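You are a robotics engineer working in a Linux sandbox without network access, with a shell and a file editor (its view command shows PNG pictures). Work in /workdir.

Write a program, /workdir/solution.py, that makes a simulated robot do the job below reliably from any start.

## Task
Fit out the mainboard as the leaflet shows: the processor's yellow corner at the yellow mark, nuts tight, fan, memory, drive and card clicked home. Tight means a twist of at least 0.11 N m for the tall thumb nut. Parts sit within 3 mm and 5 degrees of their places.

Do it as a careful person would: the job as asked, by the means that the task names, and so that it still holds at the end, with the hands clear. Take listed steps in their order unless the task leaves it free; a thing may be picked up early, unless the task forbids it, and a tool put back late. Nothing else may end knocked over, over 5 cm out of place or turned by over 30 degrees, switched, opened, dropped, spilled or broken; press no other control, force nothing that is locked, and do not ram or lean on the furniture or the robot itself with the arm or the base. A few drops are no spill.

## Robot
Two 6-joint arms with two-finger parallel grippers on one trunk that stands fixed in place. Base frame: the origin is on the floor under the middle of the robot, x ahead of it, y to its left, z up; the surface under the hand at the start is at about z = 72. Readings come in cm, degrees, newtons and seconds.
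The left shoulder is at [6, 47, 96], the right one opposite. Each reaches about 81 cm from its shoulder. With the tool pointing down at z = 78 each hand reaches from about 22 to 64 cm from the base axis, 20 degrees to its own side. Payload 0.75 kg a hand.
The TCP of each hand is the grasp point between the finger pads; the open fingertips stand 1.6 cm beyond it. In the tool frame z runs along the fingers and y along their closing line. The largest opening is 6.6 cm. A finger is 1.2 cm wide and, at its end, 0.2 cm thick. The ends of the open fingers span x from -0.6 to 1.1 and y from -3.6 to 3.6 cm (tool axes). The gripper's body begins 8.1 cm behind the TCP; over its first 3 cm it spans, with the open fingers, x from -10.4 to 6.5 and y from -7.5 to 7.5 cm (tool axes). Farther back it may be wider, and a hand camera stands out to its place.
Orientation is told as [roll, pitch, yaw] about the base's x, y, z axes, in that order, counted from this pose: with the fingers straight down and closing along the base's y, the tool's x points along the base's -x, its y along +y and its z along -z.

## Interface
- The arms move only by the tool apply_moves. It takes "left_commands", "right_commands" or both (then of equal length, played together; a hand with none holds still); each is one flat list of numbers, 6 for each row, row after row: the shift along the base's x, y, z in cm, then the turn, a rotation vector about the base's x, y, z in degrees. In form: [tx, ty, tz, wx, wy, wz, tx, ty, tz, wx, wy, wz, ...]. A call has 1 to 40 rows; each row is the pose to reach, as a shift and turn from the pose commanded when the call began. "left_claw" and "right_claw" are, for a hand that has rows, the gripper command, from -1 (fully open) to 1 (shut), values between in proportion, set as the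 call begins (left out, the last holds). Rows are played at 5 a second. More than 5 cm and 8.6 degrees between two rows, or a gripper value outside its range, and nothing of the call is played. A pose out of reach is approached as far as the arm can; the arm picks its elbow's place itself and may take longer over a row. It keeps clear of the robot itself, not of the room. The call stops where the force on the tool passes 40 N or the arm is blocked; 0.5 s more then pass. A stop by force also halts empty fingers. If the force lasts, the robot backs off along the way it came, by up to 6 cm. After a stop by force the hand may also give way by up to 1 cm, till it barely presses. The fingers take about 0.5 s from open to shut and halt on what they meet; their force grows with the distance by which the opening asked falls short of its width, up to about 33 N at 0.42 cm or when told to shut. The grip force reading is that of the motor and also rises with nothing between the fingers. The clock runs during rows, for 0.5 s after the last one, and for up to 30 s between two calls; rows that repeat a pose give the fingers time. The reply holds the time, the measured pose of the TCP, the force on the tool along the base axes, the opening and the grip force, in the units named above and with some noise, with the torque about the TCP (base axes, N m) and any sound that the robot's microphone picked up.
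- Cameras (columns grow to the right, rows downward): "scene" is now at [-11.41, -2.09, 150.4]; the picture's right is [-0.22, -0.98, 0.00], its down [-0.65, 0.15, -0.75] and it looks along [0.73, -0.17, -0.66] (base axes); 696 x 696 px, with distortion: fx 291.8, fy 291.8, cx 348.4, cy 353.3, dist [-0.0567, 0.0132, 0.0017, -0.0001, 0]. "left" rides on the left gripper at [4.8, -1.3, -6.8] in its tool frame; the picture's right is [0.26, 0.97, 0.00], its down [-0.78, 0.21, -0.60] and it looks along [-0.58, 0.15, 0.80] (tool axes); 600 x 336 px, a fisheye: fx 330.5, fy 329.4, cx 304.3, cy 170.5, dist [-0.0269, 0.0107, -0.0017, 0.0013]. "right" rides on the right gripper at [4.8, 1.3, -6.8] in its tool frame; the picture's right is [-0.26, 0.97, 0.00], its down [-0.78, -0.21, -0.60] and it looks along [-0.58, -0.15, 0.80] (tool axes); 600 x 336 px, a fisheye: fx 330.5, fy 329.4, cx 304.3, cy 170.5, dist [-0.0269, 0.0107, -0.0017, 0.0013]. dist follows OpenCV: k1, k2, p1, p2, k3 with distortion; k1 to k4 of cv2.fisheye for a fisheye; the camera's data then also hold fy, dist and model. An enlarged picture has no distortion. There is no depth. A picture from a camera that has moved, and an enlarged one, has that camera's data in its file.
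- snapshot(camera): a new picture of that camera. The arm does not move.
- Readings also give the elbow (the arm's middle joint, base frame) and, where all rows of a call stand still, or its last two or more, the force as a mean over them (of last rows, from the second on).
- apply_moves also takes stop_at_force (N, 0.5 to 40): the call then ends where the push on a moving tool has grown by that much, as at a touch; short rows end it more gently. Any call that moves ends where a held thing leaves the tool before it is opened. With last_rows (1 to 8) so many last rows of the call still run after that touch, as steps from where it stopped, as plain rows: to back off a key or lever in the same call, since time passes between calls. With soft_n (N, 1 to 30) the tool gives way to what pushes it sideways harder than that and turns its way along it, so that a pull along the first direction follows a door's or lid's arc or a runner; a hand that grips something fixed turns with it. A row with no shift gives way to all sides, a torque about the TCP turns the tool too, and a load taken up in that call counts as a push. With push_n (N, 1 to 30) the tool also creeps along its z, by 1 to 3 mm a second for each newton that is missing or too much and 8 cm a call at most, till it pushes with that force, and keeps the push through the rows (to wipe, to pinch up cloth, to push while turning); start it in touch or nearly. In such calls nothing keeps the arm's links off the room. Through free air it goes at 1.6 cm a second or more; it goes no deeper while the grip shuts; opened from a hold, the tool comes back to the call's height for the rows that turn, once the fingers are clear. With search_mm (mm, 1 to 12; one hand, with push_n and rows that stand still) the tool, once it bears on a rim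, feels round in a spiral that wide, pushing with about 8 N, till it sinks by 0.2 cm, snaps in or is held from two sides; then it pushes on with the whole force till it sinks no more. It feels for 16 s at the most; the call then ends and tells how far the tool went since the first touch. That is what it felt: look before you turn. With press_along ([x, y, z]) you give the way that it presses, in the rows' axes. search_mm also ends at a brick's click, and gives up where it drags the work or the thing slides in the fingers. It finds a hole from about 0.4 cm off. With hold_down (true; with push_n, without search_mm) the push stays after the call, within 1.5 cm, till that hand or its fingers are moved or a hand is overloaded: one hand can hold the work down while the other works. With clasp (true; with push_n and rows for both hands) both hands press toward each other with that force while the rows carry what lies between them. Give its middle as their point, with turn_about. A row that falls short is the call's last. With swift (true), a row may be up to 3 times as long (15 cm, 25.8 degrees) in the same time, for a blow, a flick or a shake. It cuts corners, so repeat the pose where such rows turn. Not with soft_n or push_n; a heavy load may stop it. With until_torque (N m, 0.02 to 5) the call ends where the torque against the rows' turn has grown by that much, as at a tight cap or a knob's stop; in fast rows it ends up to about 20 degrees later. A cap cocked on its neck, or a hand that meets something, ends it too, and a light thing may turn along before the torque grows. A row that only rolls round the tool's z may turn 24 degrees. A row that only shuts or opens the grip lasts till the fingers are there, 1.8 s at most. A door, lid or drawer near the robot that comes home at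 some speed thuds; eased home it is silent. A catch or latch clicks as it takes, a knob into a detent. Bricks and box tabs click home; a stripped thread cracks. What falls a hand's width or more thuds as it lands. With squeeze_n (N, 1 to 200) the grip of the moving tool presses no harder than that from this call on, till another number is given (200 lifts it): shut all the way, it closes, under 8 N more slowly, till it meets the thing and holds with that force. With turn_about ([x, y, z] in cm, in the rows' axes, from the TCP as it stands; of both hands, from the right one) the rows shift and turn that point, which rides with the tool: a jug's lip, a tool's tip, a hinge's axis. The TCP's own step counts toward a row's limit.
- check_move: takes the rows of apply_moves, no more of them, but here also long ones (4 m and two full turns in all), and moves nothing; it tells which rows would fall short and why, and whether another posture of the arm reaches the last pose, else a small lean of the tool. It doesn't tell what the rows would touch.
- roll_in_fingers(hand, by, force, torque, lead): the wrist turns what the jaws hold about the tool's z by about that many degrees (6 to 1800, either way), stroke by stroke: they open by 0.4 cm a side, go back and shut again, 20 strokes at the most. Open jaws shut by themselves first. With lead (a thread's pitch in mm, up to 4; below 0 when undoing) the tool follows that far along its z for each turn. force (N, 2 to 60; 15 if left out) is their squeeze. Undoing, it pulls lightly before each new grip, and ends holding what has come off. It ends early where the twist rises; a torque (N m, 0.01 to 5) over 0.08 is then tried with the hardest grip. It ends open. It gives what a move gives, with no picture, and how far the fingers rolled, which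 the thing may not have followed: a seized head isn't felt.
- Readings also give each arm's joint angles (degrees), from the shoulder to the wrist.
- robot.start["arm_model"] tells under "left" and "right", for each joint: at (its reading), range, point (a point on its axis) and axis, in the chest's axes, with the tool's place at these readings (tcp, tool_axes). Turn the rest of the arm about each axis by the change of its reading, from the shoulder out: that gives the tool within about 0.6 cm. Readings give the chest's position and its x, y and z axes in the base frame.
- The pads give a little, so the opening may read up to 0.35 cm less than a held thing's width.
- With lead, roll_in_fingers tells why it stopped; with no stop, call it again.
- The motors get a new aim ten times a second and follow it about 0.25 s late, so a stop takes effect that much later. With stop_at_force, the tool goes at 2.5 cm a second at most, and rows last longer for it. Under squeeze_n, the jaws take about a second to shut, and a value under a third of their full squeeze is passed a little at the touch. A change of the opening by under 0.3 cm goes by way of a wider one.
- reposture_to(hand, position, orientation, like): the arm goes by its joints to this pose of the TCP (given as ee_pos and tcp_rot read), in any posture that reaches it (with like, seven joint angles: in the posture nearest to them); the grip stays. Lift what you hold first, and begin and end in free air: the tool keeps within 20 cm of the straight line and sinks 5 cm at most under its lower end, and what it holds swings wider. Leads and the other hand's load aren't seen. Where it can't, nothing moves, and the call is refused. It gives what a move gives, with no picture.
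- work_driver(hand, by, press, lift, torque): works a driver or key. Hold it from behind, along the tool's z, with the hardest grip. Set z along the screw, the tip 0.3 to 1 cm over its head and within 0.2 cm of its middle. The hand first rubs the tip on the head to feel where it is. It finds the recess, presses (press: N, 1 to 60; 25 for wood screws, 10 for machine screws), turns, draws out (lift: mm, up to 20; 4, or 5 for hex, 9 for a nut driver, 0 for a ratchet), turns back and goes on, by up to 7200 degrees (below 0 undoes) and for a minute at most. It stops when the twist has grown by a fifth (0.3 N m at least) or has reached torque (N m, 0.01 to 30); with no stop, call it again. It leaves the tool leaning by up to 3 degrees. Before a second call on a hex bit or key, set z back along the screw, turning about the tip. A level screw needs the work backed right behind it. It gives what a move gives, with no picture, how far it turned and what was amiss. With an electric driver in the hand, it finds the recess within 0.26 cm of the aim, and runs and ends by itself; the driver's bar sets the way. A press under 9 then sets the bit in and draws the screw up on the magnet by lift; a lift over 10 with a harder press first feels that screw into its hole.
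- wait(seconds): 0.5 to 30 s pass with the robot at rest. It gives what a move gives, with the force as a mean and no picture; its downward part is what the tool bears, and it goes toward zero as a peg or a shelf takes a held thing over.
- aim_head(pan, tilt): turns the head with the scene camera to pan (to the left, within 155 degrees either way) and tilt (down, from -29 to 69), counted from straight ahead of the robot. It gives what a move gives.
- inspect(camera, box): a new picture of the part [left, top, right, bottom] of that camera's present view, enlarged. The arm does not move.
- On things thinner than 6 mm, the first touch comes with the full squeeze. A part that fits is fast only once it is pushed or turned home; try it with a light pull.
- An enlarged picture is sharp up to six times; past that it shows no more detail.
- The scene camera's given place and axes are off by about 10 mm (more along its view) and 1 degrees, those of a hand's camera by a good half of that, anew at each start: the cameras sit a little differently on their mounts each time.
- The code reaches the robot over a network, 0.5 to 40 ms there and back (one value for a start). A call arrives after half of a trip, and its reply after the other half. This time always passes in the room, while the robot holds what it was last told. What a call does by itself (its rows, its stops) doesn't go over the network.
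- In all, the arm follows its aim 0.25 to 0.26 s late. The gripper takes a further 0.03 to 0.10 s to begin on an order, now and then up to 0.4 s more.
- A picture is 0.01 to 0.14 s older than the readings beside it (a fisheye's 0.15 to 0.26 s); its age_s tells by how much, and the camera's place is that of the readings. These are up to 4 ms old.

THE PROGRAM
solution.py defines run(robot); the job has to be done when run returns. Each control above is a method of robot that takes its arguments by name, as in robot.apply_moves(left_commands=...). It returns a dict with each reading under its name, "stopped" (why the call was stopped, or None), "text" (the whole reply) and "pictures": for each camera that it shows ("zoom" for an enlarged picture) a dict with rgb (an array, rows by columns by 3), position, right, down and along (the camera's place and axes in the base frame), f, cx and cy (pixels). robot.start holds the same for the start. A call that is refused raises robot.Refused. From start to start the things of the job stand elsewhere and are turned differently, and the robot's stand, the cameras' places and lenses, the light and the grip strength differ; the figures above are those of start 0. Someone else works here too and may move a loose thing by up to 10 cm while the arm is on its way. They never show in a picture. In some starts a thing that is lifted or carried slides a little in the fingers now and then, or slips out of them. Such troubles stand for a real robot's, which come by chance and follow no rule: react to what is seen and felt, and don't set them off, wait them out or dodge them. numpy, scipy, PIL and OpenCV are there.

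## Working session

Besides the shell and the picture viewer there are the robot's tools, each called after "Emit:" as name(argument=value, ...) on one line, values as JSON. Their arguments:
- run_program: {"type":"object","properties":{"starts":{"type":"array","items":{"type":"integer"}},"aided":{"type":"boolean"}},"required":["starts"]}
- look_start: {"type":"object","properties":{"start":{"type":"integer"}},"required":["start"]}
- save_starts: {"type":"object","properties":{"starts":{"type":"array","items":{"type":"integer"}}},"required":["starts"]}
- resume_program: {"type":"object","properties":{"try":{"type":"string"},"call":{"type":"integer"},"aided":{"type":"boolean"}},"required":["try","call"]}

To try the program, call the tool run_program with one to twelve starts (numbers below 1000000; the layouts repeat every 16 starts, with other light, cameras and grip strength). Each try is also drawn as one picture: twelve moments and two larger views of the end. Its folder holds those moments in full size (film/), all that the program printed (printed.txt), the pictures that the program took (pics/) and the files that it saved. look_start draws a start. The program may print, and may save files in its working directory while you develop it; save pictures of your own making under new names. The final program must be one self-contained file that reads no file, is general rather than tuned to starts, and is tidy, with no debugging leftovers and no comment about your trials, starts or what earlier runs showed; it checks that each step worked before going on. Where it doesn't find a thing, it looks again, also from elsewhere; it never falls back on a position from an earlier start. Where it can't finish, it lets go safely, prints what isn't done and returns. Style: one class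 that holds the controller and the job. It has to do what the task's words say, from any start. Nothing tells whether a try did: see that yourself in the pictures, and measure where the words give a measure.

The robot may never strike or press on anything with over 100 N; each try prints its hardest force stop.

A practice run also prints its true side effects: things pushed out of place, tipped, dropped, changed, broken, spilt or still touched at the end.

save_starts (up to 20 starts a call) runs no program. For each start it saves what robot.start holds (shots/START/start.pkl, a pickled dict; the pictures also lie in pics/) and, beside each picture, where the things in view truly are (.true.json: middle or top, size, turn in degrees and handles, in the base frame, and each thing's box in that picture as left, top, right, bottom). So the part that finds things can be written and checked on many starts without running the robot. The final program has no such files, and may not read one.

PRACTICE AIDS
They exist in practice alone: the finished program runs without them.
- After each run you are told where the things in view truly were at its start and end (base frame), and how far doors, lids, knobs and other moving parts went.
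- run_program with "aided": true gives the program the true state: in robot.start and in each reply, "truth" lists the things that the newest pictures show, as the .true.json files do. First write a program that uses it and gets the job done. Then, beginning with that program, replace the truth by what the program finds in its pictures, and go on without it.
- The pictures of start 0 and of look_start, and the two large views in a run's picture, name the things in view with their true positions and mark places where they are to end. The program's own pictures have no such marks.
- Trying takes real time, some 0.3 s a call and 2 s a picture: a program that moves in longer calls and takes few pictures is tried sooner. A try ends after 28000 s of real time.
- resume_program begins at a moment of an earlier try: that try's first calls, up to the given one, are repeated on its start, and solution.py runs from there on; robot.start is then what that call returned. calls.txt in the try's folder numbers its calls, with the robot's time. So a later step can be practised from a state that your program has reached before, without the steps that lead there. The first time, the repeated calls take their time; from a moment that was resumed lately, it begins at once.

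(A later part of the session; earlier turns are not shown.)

```bash
cd /workdir; cat src/c_*.py src/e_arm.py src/e_parts.py
```

```text
# ---------------------------------------------------------------- the kit (cm; colours are RGB and 1 if matt, 0 if shiny)

GREEN, BLUE, BLACK, GREY = (35, 100, 65, 1), (85, 115, 150, 1), (35, 35, 35, 1), (85, 85, 85, 1)
WHITE, YELLOW, RED, METAL = (215, 212, 205, 1), (230, 175, 25, 1), (150, 35, 35, 1), (170, 170, 170, 0)
BRASS, NAVY, ORANGE, AZURE = (185, 160, 55, 1), (25, 55, 150, 1), (225, 145, 30, 1), (45, 115, 205, 1)
SCARLET, SLATE, ALLOY = (190, 50, 25, 1), (62, 62, 72, 1), (175, 175, 178, 1)

TABLE, KIT_TOP, BOARD_TOP = 72, 1.2, 3.2
SOCKET, STUDS, CARD_SLOT, DRIVE_PORT = (2.6, 1.4), (3, 3.9), (-6.8, 3), (-8, -6)
MEMORY_SLOTS = (1.6, -6.8), (1.6, -9.2)
PEDESTAL, DRIVE_HOLDER, CARD_HOLDER = (-3.3, 19), (-7.8, -35), (4.25, -24.55)
STICK_HOLDERS = (-10.3, -23.5), (-5.3, -23.5)
CUPS = [(-10.8, 20 + 4.2 * k) for k in range(4)]
HOLDERS = np.array([*CUPS, *STICK_HOLDERS, DRIVE_HOLDER, CARD_HOLDER])
REGIONS = [np.array([-3, y, KIT_TOP]) for y in (0, 29, -29)]
TIP, OPEN = np.array([.36, 0, 1.5]), 6.6


def slot(half_length, half_width, height, lip, groove, colour):
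    """A connector along x: two walls whose inner sides slope down to a groove."""
    wall = [(groove, 0), (half_width, 0), (half_width, height), (lip, height), (groove, height - 1.5 * (lip - groove))]
    wall = moved([prism(wall, (-half_length, half_length), colour)], turn=np.c_[Y, Z, X])
    ends = copies([box(0.08, groove, (0, height - 0.05), colour)], [(k * (half_length - 0.08), 0) for k in (1, -1)])
    return wall + moved(wall, turn=180 * Z) + ends


def corner_guides(outer, inner, start, z, colour):
    """Four angle pieces round a square."""
    pair = [box((start, outer), (inner, outer), z, colour), box((inner, outer), (start, inner), z, colour)]
    return [s for k in range(4) for s in moved(pair, turn=90 * k * Z)]


def square(x, y):
    return [(a * x, b * y) for a in (1, -1) for b in (1, -1)]


def mainboard():
    """The mainboard on its tray; the origin is on the table under its middle."""
    stud = [disc(.355, (0, .96), METAL, 6), disc(.19, (.96, 2.2), METAL)]
    socket = [box(2.2, 2.2, (0, .41), BLACK), *corner_guides(2.2, 1.91, 1, (.41, .68), BLACK)]
    parts = moved(socket + copies(stud, square(*STUDS)), (*SOCKET, 0))
    parts += copies(slot(7, .41, .73, .21, .1, WHITE), MEMORY_SLOTS)
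    parts += moved(slot(4.6, .41, .77, .23, .1, NAVY), (*CARD_SLOT, 0), 90 * Z)
    parts += moved(slot(1.09, .54, .76, .35, .22, SCARLET), (*DRIVE_PORT, 0), 90 * Z)
    parts += [prism([(-.65, 4.65), (.56, 4.65), (-.65, 3.44)], (0, .02), YELLOW)]
    parts += moved([disc(1.1, (0, .33), BLACK), disc(1, (.33, .41), METAL)], (-4, 5, 0))
    parts += [box((-4.9, -2.9), (-2.7, .3), (0, .7), METAL), box((.5, 5.5), (-11.3, -10.5), (0, 1), BLACK)]
    for x, y, half in ((-5, 9, .45), (-7.8, 9.8, .35), (-4, -4.5, .4), (-8.2, -3.6, .3), (-7, -9.5, .5)):
        parts += moved([box(half, half, (0, .1), BLACK)], (x, y, 0))
    parts += copies([box(.39, .39, (0, .58), GREY)], [(8.4, -1.9 + 1.25 * k) for k in range(7)])
    parts += copies([disc(.3, (0, .79), (*BLACK[:3], 0))], [(-.8 + 1.3 * k, 7.9) for k in range(7)])
    parts += copies([disc(.29, (0, .12), METAL)], square(8.9, 10.8))
    for x, height in (((-2.4, -.4), 2.8), ((.5, 2.7), 1.4), ((3.3, 5.3), 2.6), ((5.9, 7.7), 2.8)):
        parts += [box(x, (9.2, 11.4), (0, height), METAL)]
    return [box(10.25, 12.25, (KIT_TOP, 1.9), GREY), box(9.55, 11.45, (BOARD_TOP - .16, BOARD_TOP), GREEN),
            *moved(parts, BOARD_TOP * Z)]


def kit_board():
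    """The blue board with its holders, in the mainboard's frame."""
    holders = copies([disc(.89, (0, 1.2), BLACK)], CUPS) + copies([box(1.16, 1.16, (0, 1), BLACK)], [PEDESTAL])
    holders += copies([box(.9, 7.55, (0, .66), BLACK)], STICK_HOLDERS)
    holders += copies([box(.73, 1.66, (0, .66), BLACK)], [DRIVE_HOLDER])
    holders += copies([box(.92, 5.15, (0, .66), BLACK), box((-1.73, -.52), (-5.8, 4.2), (0, 1.15), BLACK)], [CARD_HOLDER])
    return [box((-14.3, 10.7), 39, (KIT_TOP - .01, KIT_TOP), BLUE), *moved(holders, KIT_TOP * Z)]


def processor():
    return [box(1.872, 1.872, (0, .17), (25, 80, 45, 1)), box(1.605, 1.605, (.17, .46), WHITE),
            prism([(-1.555, 1.555), (-.59, 1.555), (-1.555, .59)], (.46, .47), YELLOW)]


def heatsink():
    plate, fins = .45, 2.42
    return [box(3.7, 4.7, (0, plate), (*ALLOY[:3], 0)), box(2.82, 2.82, (plate, fins), (105, 105, 105, 0)),
            *copies([disc(.29, (plate - .01, plate + .003), (*GREY[:3], 0))], square(*STUDS)),
            *corner_guides(2.82, 2.56, 1.75, (fins, 2.9), BLACK)]


def nut():
    return [disc(.45, (0, 2.5), (115, 100, 35, 1)), disc(.8, (2.5, 3.71), (140, 122, 45, 1)), disc(.71, (3.71, 3.8), BRASS),
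            disc(.24, (3.79, 3.803), BLACK)]


def fan():
    frame = square(2.5, 2.28) + square(2.28, 2.5)
    return [prism(frame, (0, 1.5), WHITE), disc(2.36, (1.49, 1.502), (130, 128, 125, 0)),
            disc(.8, (1.49, 1.504), AZURE), *copies([disc(.2, (1.49, 1.503), BLACK)], square(2, 2))]


def stick():
    """A memory stick along x, its label at -x."""
    rib = [box(.195, .365, (2.93, 3.625), (45, 40, 42, 1))]
    return [box(6.65, .08, (0, .78), BLACK), box(6.57, .35, (.78, 3.61), RED), box((-6.16, -3.78), .365, (2.04, 3.625), WHITE),
            *copies(rib, [(-1.98 + .797 * k, 0) for k in range(11)])]


def drive():
    """The drive, its label toward -x."""
    return [box(.2, .9, (0, .78), BLACK), box(.4, 1.3, (.78, 3.6), AZURE), box(.41, 1.09, (1.27, 3.13), WHITE)]


def card():
    """The graphics card: the origin is under the middle of its contacts, the bracket at +y, the fan toward -x."""
    rotor = [disc(2, (0, .01), (25, 25, 25, 0)), disc(.675, (0, .02), (130, 140, 155, 0))]
    return [box(.08, (-7.08, 7.9), (.65, 6.15), (42, 46, 42, 1)), box(.08, 4.25, (0, .65), (120, 95, 35, 0)),
            box((-1.46, -.08), (-6.6, 5.1), (1.27, 5.92), SLATE), box((-1.215, -.4), (-5.74, 4.12), (5.92, 5.93), ORANGE),
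            box((-1.57, .18), (7.9, 8), (.4, 7), METAL), box((-.73, -.08), (6.68, 7.9), (2.79, 4), METAL),
            *moved(rotor, (-1.46, -1.19, 3.5), -90 * Y)]


def fingers(gap):
    """Both fingers, in the tool's frame."""
    tip = [(x, y, 1.5) for x in (-.14, .86) for y in (0, .17)]
    wedge = np.array(tip + [(x, y, -4) for x in (-2.15, 1.94) for y in (.57, 2.66)])
    root = box((-2.3, 1.93), (.61, 2.72), (-8.1, -4), BLACK)[0]
    bulge = place(pose((1.64, 0, -5), -90 * X), disc(1.09, (.61, 2.72), BLACK, 12)[0])
    return [((corners + gap / 2 * Y) * [1, side, 1], BLACK) for side in (1, -1) for corners in (wedge, root, bulge)]


def gripper(gap):
    """The fingers, and the body behind them with its camera and its motor."""
    return fingers(gap) + [box(3.3, 7.5, (-12, -8.1), BLACK), box((3.3, 6.6), 2.7, (-9.5, -6.3), BLACK),
                           box((-10.6, -3.3), 2.5, (-15, -8.3), BLACK), box(4, 4, (-23, -12), BLACK)]


def surroundings():
    """The table, the bulk of the kit and the mainboard, and the leaflet and whatever else stands behind them."""
    return [box(90, 90, (-9, 0), WHITE), box((-14.3, 10.7), 39, (0, KIT_TOP), BLUE), box(9.55, 11.45, (0, BOARD_TOP), GREEN),
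            box((16, 60), 90, (0, 9), WHITE), box((19, 60), 90, (9, 40), WHITE)]


def gripper_points(gap):
    """Points on the outside of a gripper, for collision checks."""
    finger = [(x + k * dx, gap / 2 + y + k * dy, 1.55 - k) for k in (0, .4, .8, 1.3, 2, 3, 4.2, 5.5)
              for x, dx in ((-.2, -.37), (.36, 0), (.92, .2)) for y, dy in ((0, .1), (.2, .45))]
    finger += [(x, gap / 2 + y, z) for x in (-2.3, 2.8) for y in (.6, 2.7) for z in (-5, -8)]
    body = [(x, y, z) for x in (-3.3, 0, 3.3) for y in np.linspace(-7.5, 7.5, 7) for z in (-8.1, -12)]
    body += [(x, y, z) for x in (4, 6.6) for y in (-2.7, 0, 2.7) for z in (-6.3, -9.5)]
    body += [(x, y, z) for x in (-6, -8.2, -10.6) for y in (-2.5, 0, 2.5) for z in (-8.3, -15)]
    body += [(x, y, -23) for x, y in square(4, 4)]
    return np.r_[finger, np.array(finger) * [1, -1, 1], body]

# ---------------------------------------------------------------- the arms' kinematics

DOWN = np.diag([-1.0, 1.0, -1.0])
JOINTS = [0, 1, 3, 4, 5, 6]


def arm_of(model, chest):
    """An arm's joint axes, ranges and link lengths, from the robot's description of it."""
    points, axes = place(chest, np.array(model['point'])[JOINTS]), unit(np.array(model['axis'])[JOINTS]) @ chest[:3, :3].T
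    at, tool = np.array(model['at'])[JOINTS], chest @ pose(model['tcp'], np.transpose(model['tool_axes']))
    upper, fore = points[2] - points[1], points[4] - points[2]
    return Record(shoulder=points[1], sense=np.sign(axes[0, 2]), range=np.array(model['range'])[JOINTS],
                  upper=np.linalg.norm(upper), fore=np.linalg.norm(fore), hand=np.linalg.norm(tool[:3, 3] - points[4]),
                  crank=np.arccos(unit(upper) @ unit(fore)) / DEG - at[2])


def forward(arm, q):
    """The tool's pose at joint angles q, and the joints' places and axes."""
    s = arm.sense
    links = [(0, s * Z, q[0]), (0, Y, q[1] - arm.crank), (arm.upper, Y, q[2] + arm.crank),
             (0, s * Z, q[3]), (arm.fore, Y, q[4]), (0, s * Z, q[5])]
    T, points, axes = pose(arm.shoulder), [], []
    for length, axis, angle in links:
        T = T @ pose(length * Z, axis * angle)
        points.append(T[:3, 3])
        axes.append(T[:3, :3] @ axis)
    return T @ pose(arm.hand * Z), np.array(points), np.array(axes)


def jacobian(arm, q):
    """The tool's step (cm, degrees) for a degree of each joint."""
    T, points, axes = forward(arm, q)
    return np.r_[np.cross(axes, T[:3, 3] - points).T * DEG, axes.T]


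def inverse(arm, T, offsets=0):
    """Joint readings for tool poses (elbow up), and by how many degrees they stay clear of limits and full stretch."""
    wrist = T[..., :3, 3] - arm.hand * T[..., :3, 2] - arm.shoulder
    out, up = np.hypot(wrist[..., 0], wrist[..., 1]), wrist[..., 2]
    fold = (out ** 2 + up ** 2 - arm.upper ** 2 - arm.fore ** 2) / (2 * arm.upper * arm.fore)
    bend = np.arccos(fold.clip(-1, 1))
    swing = np.arctan2(wrist[..., 1], wrist[..., 0])
    lean = np.arctan2(out, up) - np.arctan2(arm.fore * np.sin(bend), arm.upper + arm.fore * np.cos(bend))
    fore = Rotation.from_euler('ZY', np.stack([swing, lean + bend], -1).reshape(-1, 2)).as_matrix()
    rest = np.swapaxes(fore, 1, 2).reshape(*swing.shape, 3, 3) @ T[..., :3, :3]
    q = np.stack([arm.sense * swing, lean + arm.crank * DEG, bend - arm.crank * DEG,
                  arm.sense * np.arctan2(rest[..., 1, 2], rest[..., 0, 2]), np.arccos(rest[..., 2, 2].clip(-1, 1)),
                  arm.sense * np.arctan2(rest[..., 2, 1], -rest[..., 2, 0])], -1) / DEG - offsets
    room = np.minimum(q - arm.range[:, 0], arm.range[:, 1] - q).min(-1)
    trunk = np.linalg.norm((wrist + arm.shoulder)[..., :2], axis=-1)
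    room = np.minimum.reduce([room, bend / DEG - 8 - 100 * (fold - 1).clip(0), q[..., 4] - 12, 100 - np.abs(q[..., 3]),
                              3 * (trunk - 21)])
    return q, room


def approach(tool):
    """The axes by which a tool comes to a thing: across its closing line, along that line, and up at right angles to it."""
    up = unit(Z - tool[:3, 1] * tool[2, 1])
    return np.c_[np.cross(tool[:3, 1], up), tool[:3, 1], up]


# ---------------------------------------------------------------- how the parts are held, and where they go

# A nut goes down its stud by so much, is nearly down after so many degrees, and is tight at this twist.
SCREW_TRAVEL, RUN_DOWN, TIGHT = .43, 2250, .11
NUT_GAP, PINCH = 2.3, np.array([.15, 0, 1.15])


def pinches(tip, closing, width, most, approach=-Z, cost=0.0, aside=()):
    """Tool poses in a part's frame, pitched about the closing line, with the fingertips' lowest corner at tip or aside of it."""
    found = []
    for y in (closing, -closing):
        for pitch in np.arange(-most, most + 1, 5):
            z = place(pose(turn=y * pitch), approach)
            turn = np.c_[np.cross(y, z), y, z]
            at = np.array(tip) - approach * 0.5 * abs(np.sin(pitch * DEG)) - turn @ TIP
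            for shift in (0, *aside, *np.negative(aside)):
                found.append(Record(pose=pose(at + shift * np.cross(y, approach), turn), width=width,
                                    pitch=pitch, shift=shift,  #DEV
                                    gap=min(OPEN, width + 1.2), cost=cost + (pitch / 20) ** 2 + (shift / 1.5) ** 2))
    return found


def part(name, solids, turns, home, places, entry, weight, grasps, lying=(), clicks=False, skew=0):
    """A kind of part. It looks the same after each of `turns` turns, and meets its place `entry` above the seat.

    It may also rest in the `lying` turns, and may be taken askew by `skew` degrees, as the fingers set it straight."""
    form = shape(solids)
    grasps = [g for g in grasps if apart(form, np.eye(4), place(g.pose, gripper_points(min(OPEN, g.width + 1)))) > 0.1]
    tilted = [(pose(turn=15 * axis) @ pose(turn=turn))[:3, :3] for turn in (0 * Z, *lying) for axis in (X, -X, Y, -Y)]
    return Record(name=name, form=form, skin=skin(form), grasps=grasps, places=[pose(at) for at in places], clicks=clicks,
                  turns=np.array([pose(turn=360 * k / turns * Z) for k in range(turns)]), home=home,
                  rests=[([0 * Z], 360 / turns), (lying, 360), (tilted, 360)], entry=entry, weight=weight, skew=skew,
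                  stands=home[1, 3] > 0)


def parts():
    """The kinds of parts, in the leaflet's order."""
    seat, slots = np.array([*SOCKET, BOARD_TOP + .4]), BOARD_TOP + .2
    cooler, pedestal = seat + .45 * Z, pose((*PEDESTAL, KIT_TOP + 1))

    def both(tip, width, most, **more):
        return pinches(tip, X, width, most, **more) + pinches(tip, Y, width, most, **more)

    return [
        part('processor', processor(), 1, pedestal, [seat], .3, .3, both((0, 0, 0), 3.75, 35), skew=20),
        part('heatsink', heatsink(), 2, pedestal, [cooler], 1.35, 2, both((0, 0, 1), 5.64, 45, aside=[1.4]), skew=15),
        part('nut', nut(), 24, pedestal, [cooler + (x, y, .45 + SCREW_TRAVEL) for x, y in square(*STUDS)], .5, .3,
             pinches((0, 0, 2.75), Y, 1.6, 55), [82 * Y]),
        part('fan', fan(), 4, pedestal, [cooler + 2.4 * Z], .5, .3, pinches((0, 0, .3), Y, 5, 40), clicks=True, skew=25),
        part('stick', stick(), 1, pose((*STICK_HOLDERS[0], KIT_TOP), -90 * Z), [(*at, slots) for at in MEMORY_SLOTS], .6, .3,
             pinches((0, 0, 2.2), Y, .7, 30, aside=[1.6])
             + [g for k in (1, -1) for g in pinches((0, .25 * k, 1.8), Z, 3.6, 35, k * Y, aside=[1.6, 3.2])],
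             [90 * X, -90 * X], True),
        part('drive', drive(), 1, pose((*DRIVE_HOLDER, KIT_TOP)), [(*DRIVE_PORT, slots)], .6, .1,
             pinches((0, 0, 2.2), X, .8, 30) + pinches((0, 0, 2.2), Y, 2.6, 55, cost=.5), [90 * Y], True),
        part('card', card(), 1, pose((*CARD_HOLDER, KIT_TOP)), [(*CARD_SLOT, slots)], .6, 1.5,
             pinches((-.7, 0, 4.4), X, 1.55, 30, aside=[1.6, 3]) + pinches((-.55, 0, 3.1), Z, 6.2, 35, -X, aside=[1.6, 3])
             + pinches((-.3, 0, 3.6), Z, 4.66, 35, X, aside=[1.6, 3]), [-90 * Y, 90 * Y], True)]
```

```bash
cd /workdir; cat src/d_*.py
```

```text
# ---------------------------------------------------------------- fitting shapes to pictures


def view_of(picture):
    """A picture with its lens and its camera's pose as the robot gives it."""
    u, _, v = np.linalg.svd(np.c_[picture['right'], picture['down'], picture['along']])
    return Record(rgb=np.asarray(picture['rgb'], np.float32), pose=pose(picture['position'], u @ v),
                  f=np.array([picture['f'], picture.get('fy', picture['f'])]),
                  centre=np.array([picture['cx'], picture['cy']]), blurred={},
                  model=picture.get('model'), dist=picture.get('dist'), gain=np.ones(3), jaws=None)


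def project(view, points):
    seen = (points - view.pose[:3, 3]) @ view.pose[:3, :3]
    flat = seen[..., :2] / np.maximum(seen[..., 2:], 1e-3)
    r2 = np.minimum((flat ** 2).sum(-1, keepdims=True), 1e4) + 1e-12
    if view.model == 'fisheye':
        angle = np.arctan(np.sqrt(r2))
        flat = flat * angle * np.polyval([*view.dist[::-1], 1], angle ** 2) / np.sqrt(r2)
    elif view.model:
        k1, k2, p1, p2, k3 = view.dist
        flat = flat * (np.polyval([k3, k2, k1, 1], r2) + 2 * (flat @ [p2, p1])[..., None]) + r2 * [p2, p1]
    return view.centre + view.f * flat


def in_picture(view, pixels, margin=3):
    return ((pixels > margin) & (pixels < np.array(view.rgb.shape[1::-1]) - 1 - margin)).all(-1)


def frame(view, points):
    """A square box in the picture round the given points, as far as it has room."""
    pixels, size = project(view, np.asarray(points, float)), np.array(view.rgb.shape[1::-1])
    low, high = pixels.min(0).clip(0, size), pixels.max(0).clip(0, size)
    half = np.minimum(max((high - low).max(), size[0] / 12) / 2, size / 2)
    middle = ((low + high) / 2).clip(half, size - half)
    return [int(v) for v in (*(middle - half), *(middle + half))]


def colours_at(view, pixels, blur=0.6):
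    if blur not in view.blurred:
        view.blurred[blur] = cv2.GaussianBlur(view.rgb, (0, 0), blur)
    rows = pixels.reshape(len(pixels), -1, 2).astype(np.float32)
    found = cv2.remap(view.blurred[blur], rows, None, cv2.INTER_LINEAR, borderMode=cv2.BORDER_REPLICATE)
    return found.reshape(*pixels.shape[:-1], 3)


def look_along(view, things, rays):
    """The nearest of the things (shape, pose) on each ray: its number, depth, normal and shaded colour."""
    out = Record(thing=np.full(len(rays), -1), depth=np.full(len(rays), np.inf),
                 normal=np.zeros((len(rays), 3)), colour=np.zeros((len(rays), 4)))
    for k, (form, T) in enumerate(things):
        hit = cast(form, place(inv(T), view.pose[:3, 3]), rays @ T[:3, :3])
        nearer = hit.depth < out.depth
        out.thing[nearer], out.depth[nearer] = k, hit.depth[nearer]
        out.normal[nearer], out.colour[nearer] = hit.normal[nearer] @ T[:3, :3].T, form.colours[hit.solid[nearer]]
    out.colour[:, :3] *= 0.65 + 0.35 * out.normal[:, 2:].clip(0, 1)
    return out


def outline(view, form, T, others=(), side=1.2, count=700):
    """Points on the edges that a shape at T shows, with the colours to expect `side` pixels to either side."""
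    eye = view.pose[:3, 3]
    facing = np.einsum('nfk,nk->nf', form.normals, place(inv(T), eye) - form.points) > 0
    sharp = (form.normals[:, 0] * form.normals[:, 1]).sum(1) < 0.9
    index = np.flatnonzero((facing[:, 0] != facing[:, 1]) | (facing[:, 0] & sharp))
    points, along = place(T, form.points[index]), form.along[index] @ T[:3, :3].T
    pixels = project(view, points)
    run = (project(view, points + 0.01 * along) - pixels) / 0.01
    length = np.cumsum(np.linalg.norm(run, axis=1) * form.weight[index] * in_picture(view, pixels))
    gap = max(2.0, length[-1] / (2.5 * count))
    keep = np.flatnonzero(np.diff(length // gap, prepend=0))
    index, points, along, pixels, run = (a[keep] for a in (index, points, along, pixels, run))
    across, rays = unit(run[:, ::-1] * [1, -1]), points - eye
    aside = unit(np.cross(rays, along)) * 0.01
    aside *= side / ((project(view, points + aside) - pixels) * across).sum(1, keepdims=True)
    met = look_along(view, [(form, T), *others], np.r_[rays, rays + aside, rays - aside])
    thing, depth = met.thing.reshape(3, -1), met.depth.reshape(3, -1)
    normal, colour = met.normal.reshape(3, -1, 3), met.colour.reshape(3, -1, 4)
    slack = 1 - 0.04 / np.linalg.norm(rays, axis=1)
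    differ = (np.abs(colour[1] - colour[2]).sum(1) > 1) | ((normal[1] * normal[2]).sum(1) < 0.8)
    covered = ((thing[1:] > 0) & (depth[1:] < 1 - 12 * (1 - slack))).any(0)
    ok = (depth[0] > slack) & (differ | (thing[1] != thing[2])) & ~covered
    contrast = (colour[1, :, :3] - colour[2, :, :3]) * view.gain
    known = (colour[1:, :, 3] > 0).all(0) & (np.linalg.norm(contrast, axis=1) > 45)
    return Record(index=index[ok], points=points[ok], pixels=pixels[ok], across=across[ok], gap=gap,
                  contrast=(unit(contrast) * known[:, None])[ok], own=(thing[1:] == 0)[:, ok], colour=colour[1:, ok])


def sensitivity(view, edges, centre):
    """How the edge points move in the picture (2 x 6 each) as their shape is nudged about centre."""
    slopes = np.stack([project(view, edges.points + 0.01 * axis) - edges.pixels for axis in (X, Y, Z)], -1) / 0.01
    return np.concatenate([slopes, -DEG * slopes @ cross_matrix(edges.points - centre)], -1)


def leverage(slopes):
    """Weights for edge points that favour the few which alone pin down some way of moving."""
    own = np.sqrt(np.einsum('nj,jk,nk->n', slopes, inv(slopes.T @ slopes + len(slopes) * 0.02 * np.eye(6)), slopes))
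    return own / own.sum()


def strength(change, contrast):
    """The size of a change of colour, counting only the expected direction where there is one."""
    size = np.sqrt((change ** 2).sum(-1))
    return np.where(contrast.any(-1), (change * contrast).sum(-1).clip(0), 0.8 * size)


def edge_marks(view, edges, reach):
    """For each edge point, the offsets and weights of the best few picture edges along its normal."""
    offsets = np.arange(-reach - 1.5, reach + 1.6, 0.5)
    line = edges.pixels[:, None] + offsets[:, None] * edges.across[:, None]
    along = edges.across[:, None, ::-1] * [1, -1]
    profile = sum(colours_at(view, line + k * along) for k in (-1.5, 0, 1.5)) / 3
    rise = strength(profile[:, 2:] - profile[:, :-2], edges.contrast[:, None])
    before, peak, after = rise[:, :-2], rise[:, 1:-1], rise[:, 2:]
    weight = peak / (peak + 2.5 + 0.04 * profile[:, 2:-2].mean(-1)) * ((peak >= before) & (peak > after))
    where = offsets[2:-2] + 0.25 * ((after - before) / np.maximum(2 * peak - before - after, 1e-6)).clip(-1, 1)
    best = np.argsort(-weight, 1)[:, :4]
    return np.take_along_axis(where, best, 1), np.take_along_axis(weight, best, 1) ** 2


def share_out(where, weight, width):
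    """Shares each edge point among its marks: how far it is trusted, and the offset it asks for."""
    like = weight * np.exp(-0.5 * (where / width) ** 2)
    total = like.sum(1) + 1e-12
    return total / (total + 0.12), (like * where).sum(1) / total


def refine(view, form, T, prior, cov, others=(), reaches=(6, 3, 2)):
    """Draws a shape from T onto the picture's edges, held by a prior pose with covariance cov."""
    stiff = inv(cov)
    for reach in reaches:
        edges = outline(view, form, T, others)
        if len(edges.index) < 12:
            return Record(pose=T, cov=cov, support=0.0, count=0, seen=0.0, score=0.0)
        where, weight = edge_marks(view, edges, reach)
        slopes = np.einsum('nk,nkj->nj', edges.across, sensitivity(view, edges, T[:3, 3]))
        off, step = step_to(T, prior), np.zeros(6)
        worth = min(edges.gap / 6, 1.0)
        for width in np.geomspace(reach / 2, max(reach / 5, 0.6), 7):
            trust, ask = share_out(where - (slopes @ step)[:, None], weight, width)
            info = (slopes.T * trust) @ slopes * worth / width ** 2
            step += np.linalg.solve(info + stiff, slopes.T @ (trust * ask) * worth / width ** 2 - stiff @ (off + step))
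        T = nudge(T, step)
    agree = (weight * np.exp(-0.5 * ((where - (slopes @ step)[:, None]) / 0.7) ** 2)).max(1)
    agree = agree / (agree + 0.12) * 1.12
    strain = (off + step) @ stiff @ (off + step)
    return Record(pose=T, cov=inv(info / 4 + stiff), info=info / 4, support=agree.mean(), count=len(agree),
                  seen=agree.sum() * edges.gap, score=agree @ leverage(slopes @ np.linalg.cholesky(cov)) - 0.002 * strain)


def match(view, edges, pixels, side):
    """How well each edge point fits when put at each row of pixels, judged at a blur of about `side` pixels."""
    a, b = (colours_at(view, pixels + k * side * edges.across, 0.6 * side) for k in (1, -1))
    rise = strength(a - b, edges.contrast.astype(np.float32))
    return rise / (rise + 8 + 0.08 * (a + b).mean(-1))


def fit(view, form, prior, cov, others=(), tries=3):
    """Finds a shape near its prior pose, searching as widely as the covariance asks."""
    edges = outline(view, form, prior, others, count=150)
    if len(edges.index) < 12:
        return refine(view, form, prior, prior, cov, others)
    root = np.linalg.cholesky(cov)
    doubt = np.sqrt(((sensitivity(view, edges, prior[:3, 3]) @ root) ** 2).sum((1, 2)).mean())
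    starts = [prior]
    if doubt > 2.5:
        side = round(float(np.clip(doubt / 5, 1.5, 5)), 1)
        edges = outline(view, form, prior, others, side, 200)
        slopes = sensitivity(view, edges, prior[:3, 3]) @ root
        random, weights = np.random.default_rng(0), leverage(np.einsum('nk,nkj->nj', edges.across, slopes) / side)
        draws, scale = random.normal(size=(2500, 6)) * 1.3, 1.3 * side / doubt
        for _ in range(4):
            pixels = edges.pixels + np.tensordot(draws, slopes, (1, 2))
            value = match(view, edges, pixels, side) @ weights - 0.001 * (draws ** 2).sum(1)
            leaders = []
            for _ in range(10):
                leaders.append(value.argmax())
                value[np.abs(pixels[:, ::8] - pixels[leaders[-1], ::8]).mean((1, 2)) < 0.8 * side] = -1
            best = draws[leaders]
            draws = np.r_[best, np.repeat(best, 60, 0) + random.normal(size=(600, 6)) * scale]
            scale *= 0.7
        starts += [nudge(prior, root @ draw) for draw in best[:tries]]
    best = max((refine(view, form, T, prior, cov, others, (5, 3)) for T in starts), key=lambda found: found.score)
    return refine(view, form, best.pose, prior, cov, others, (2,))



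def likeness(seen, colour):
    """How well seen colours suit a surface's colour, with room for shade and gloss."""
    seen, shiny, colour = seen + 20, 1 - colour[..., 3], colour[..., :3] + 20
    hue = ((unit(seen) - unit(colour)) ** 2).sum(-1) / 0.13 ** 2
    shade = np.log(seen.sum(-1) / colour.sum(-1)) / (0.4 + 0.3 * shiny)
    return np.exp(-0.5 * (hue + shade ** 2))


def balance(view, things, others):
    """Finds the picture's colour cast from the matt surfaces of things that are known to be in it."""
    rays = np.stack(np.meshgrid(*[np.linspace(-1, 1, 30)] * 2, 1), -1).reshape(-1, 3) * [*(view.centre / view.f), 1]
    rays = rays @ view.pose[:3, :3].T
    met, pixels = look_along(view, [*things, *others], rays), project(view, view.pose[:3, 3] + rays)
    matt = (met.thing >= 0) & (met.thing < len(things)) & (met.colour[:, 3] > 0) & in_picture(view, pixels)
    if matt.sum() > 80:
        view.gain = np.median(colours_at(view, pixels[matt]) / met.colour[matt, :3], 0)


def pattern(view, form, T, side, others=(), count=40):
    """What a shape at T looks like from afar: spots on it with their colours, and pairs of spots across its rim."""
    eye, corners = view.pose[:3, 3], place(T, form.corners)
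    centre = (corners.min(0) + corners.max(0)) / 2
    right = unit(np.cross(view.pose[:3, 1], centre - eye))
    steps = np.linspace(-1, 1, 48) * (np.linalg.norm(corners - centre, axis=1).max() + 2 * side)
    rays = (centre - eye + steps[:, None] * right + steps[:, None, None] * unit(np.cross(centre - eye, right))).reshape(-1, 3)
    met, random = look_along(view, [(form, T), *others], rays), np.random.default_rng(0)
    own, cell = (met.thing == 0) & in_picture(view, project(view, eye + rays)), steps[1] - steps[0]
    layers = (np.c_[own, met.colour, met.depth.clip(0, 9)] * own[:, None]).reshape(48, 48, -1)
    layers = cv2.GaussianBlur(layers, (0, 0), 0.6 * side / cell)
    cover, slope = layers[..., 0].ravel(), np.reshape(np.gradient(layers[..., 0]), (2, -1)).T
    mean = layers.reshape(len(rays), -1)[:, 1:] / cover.clip(1e-9)[:, None]
    inner = np.flatnonzero(own & (cover > 0.85 * cover.max()))
    rim = np.flatnonzero(own & (np.linalg.norm(slope, axis=1) > 0.7 * np.abs(slope).max()))
    if min(len(inner), len(rim)) < 8:
        return None
    rarity = np.linalg.norm(mean[inner, :3] - np.median(mean[inner, :3], 0), axis=1) + 25
    inner, rim = random.choice(inner, count, p=rarity / rarity.sum()), random.choice(rim, count)
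    inward = unit(slope[rim]) @ [unit(rays[48] - rays[0]), right]
    points = eye + rays * mean[:, 4:]
    return Record(points=np.r_[points[inner], points[rim] + inward * (side - cell / 2), points[rim] - inward * (side + cell / 2)],
                  colour=mean[inner, :4].astype('f'), blur=round(0.6 * side * view.f[0] / np.linalg.norm(centre - eye), 1))


def resemblance(view, look, pixels):
    """How well a pattern fits when its spots are put at each row of pixels."""
    inner, within, without = np.split(colours_at(view, pixels, look.blur) / view.gain.astype('f'), 3, 1)
    rise = np.sqrt(((within - without) ** 2).sum(-1))
    rim = (rise / (rise + 10 + 0.1 * (within + without).mean(-1))).mean(1)
    a, b = (np.log(c + 20) - np.log(c + 20).mean(-2, keepdims=True) for c in (inner, look.colour[:, :3]))
    agree = ((a * b).mean((1, 2)) + 0.01) / np.sqrt(((a ** 2).mean((1, 2)) + 0.01) * ((b ** 2).mean() + 0.01))
    return likeness(inner, look.colour).mean(1) * rim * (0.3 + 0.7 * agree.clip(0)) * in_picture(view, pixels).mean(1)


def painted(view, things):
    """A copy of a view with the given things painted over."""
    view = Record(**vars(view) | dict(rgb=view.rgb.copy(), blurred={}))
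    for corners in (place(T, corners) for form, T in things for corners in form.solids):
        hull = cv2.convexHull(project(view, corners).clip(-9999, 9999).round().astype(np.int32))
        cv2.fillConvexPoly(view.rgb, hull, (view.gain * BLUE[:3]).tolist())
    return view


def judge(view, form, guess, narrow, wide, others):
    """Fits a shape near a guess, within the narrow covariance unless the wide one does much better, and scores its looks."""
    finds = [fit(view, form, guess, cov, others) for cov in (narrow, wide)]
    for found in finds:
        look = pattern(view, form, found.pose, form.grain / 2, others, 150)
        found.fit, found.score = found.score, found.support * resemblance(view, look, project(view, look.points)[None])[0] if look else 0
    finds[0].rival = finds[1].rival = [(round(float(f.support), 2), round(float(f.score), 2)) for f in finds]  #DEV
    return finds[int(finds[1].fit > 1.08 * finds[0].fit)]


def search(view, form, turns, period, middle, reach, others=()):
    """Looks all over a square for a shape in any of the turns and at any yaw, at about the height of the square's middle."""
    centre, radius, cell = form.centre, form.radius, form.grain
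    steps = np.arange(-reach, reach, 1.3 * cell)
    spots = middle + np.stack(np.meshgrid(steps, steps, 0), -1).reshape(-1, 3)
    spots = spots[in_picture(view, project(view, spots))]
    pixels = project(view, spots)
    slopes = np.stack([project(view, spots + axis) - pixels for axis in (X, Y, Z)], 1)
    poses, values, bare = [], [], painted(view, others)
    for turn in turns if len(spots) else []:
        for yaw in np.linspace(0, period, int(period * DEG * radius / cell / 2.2) + 1, endpoint=False):
            T = pose(turn=yaw * Z) @ pose(turn=turn)
            T[:3, 3] = -(place(T, centre) * [1, 1, 0] + place(T, form.corners).min(0) * Z)
            look = pattern(view, form, shifted(T, middle), cell)
            if look:
                poses.append(T)
                values.append(resemblance(bare, look, (pixels[:, None] + (look.points - middle) @ slopes).astype('f')))
    values, best = np.array(values), Record(score=0)
        if best.score > (0.28 if tried < 4 else 0.22) or values.max(initial=0) < 0.2:
            break
        t, s = np.unravel_index(values.argmax(), values.shape)
        alike = np.array([np.linalg.norm(step_to(T, poses[t])[3:]) < 25 for T in poses])
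        values[np.ix_(alike, np.linalg.norm(spots - spots[s], axis=1) < 0.4 * radius)] = 0
        level, tilted = (spread(1.5 * cell, (tilt, tilt, 5)) for tilt in (0.3, 9))
        best = max(best, judge(view, form, shifted(poses[t], spots[s]), level, tilted, others), key=lambda found: found.score)
        best.tried = getattr(best, 'tried', tried)  #DEV
    return best
```

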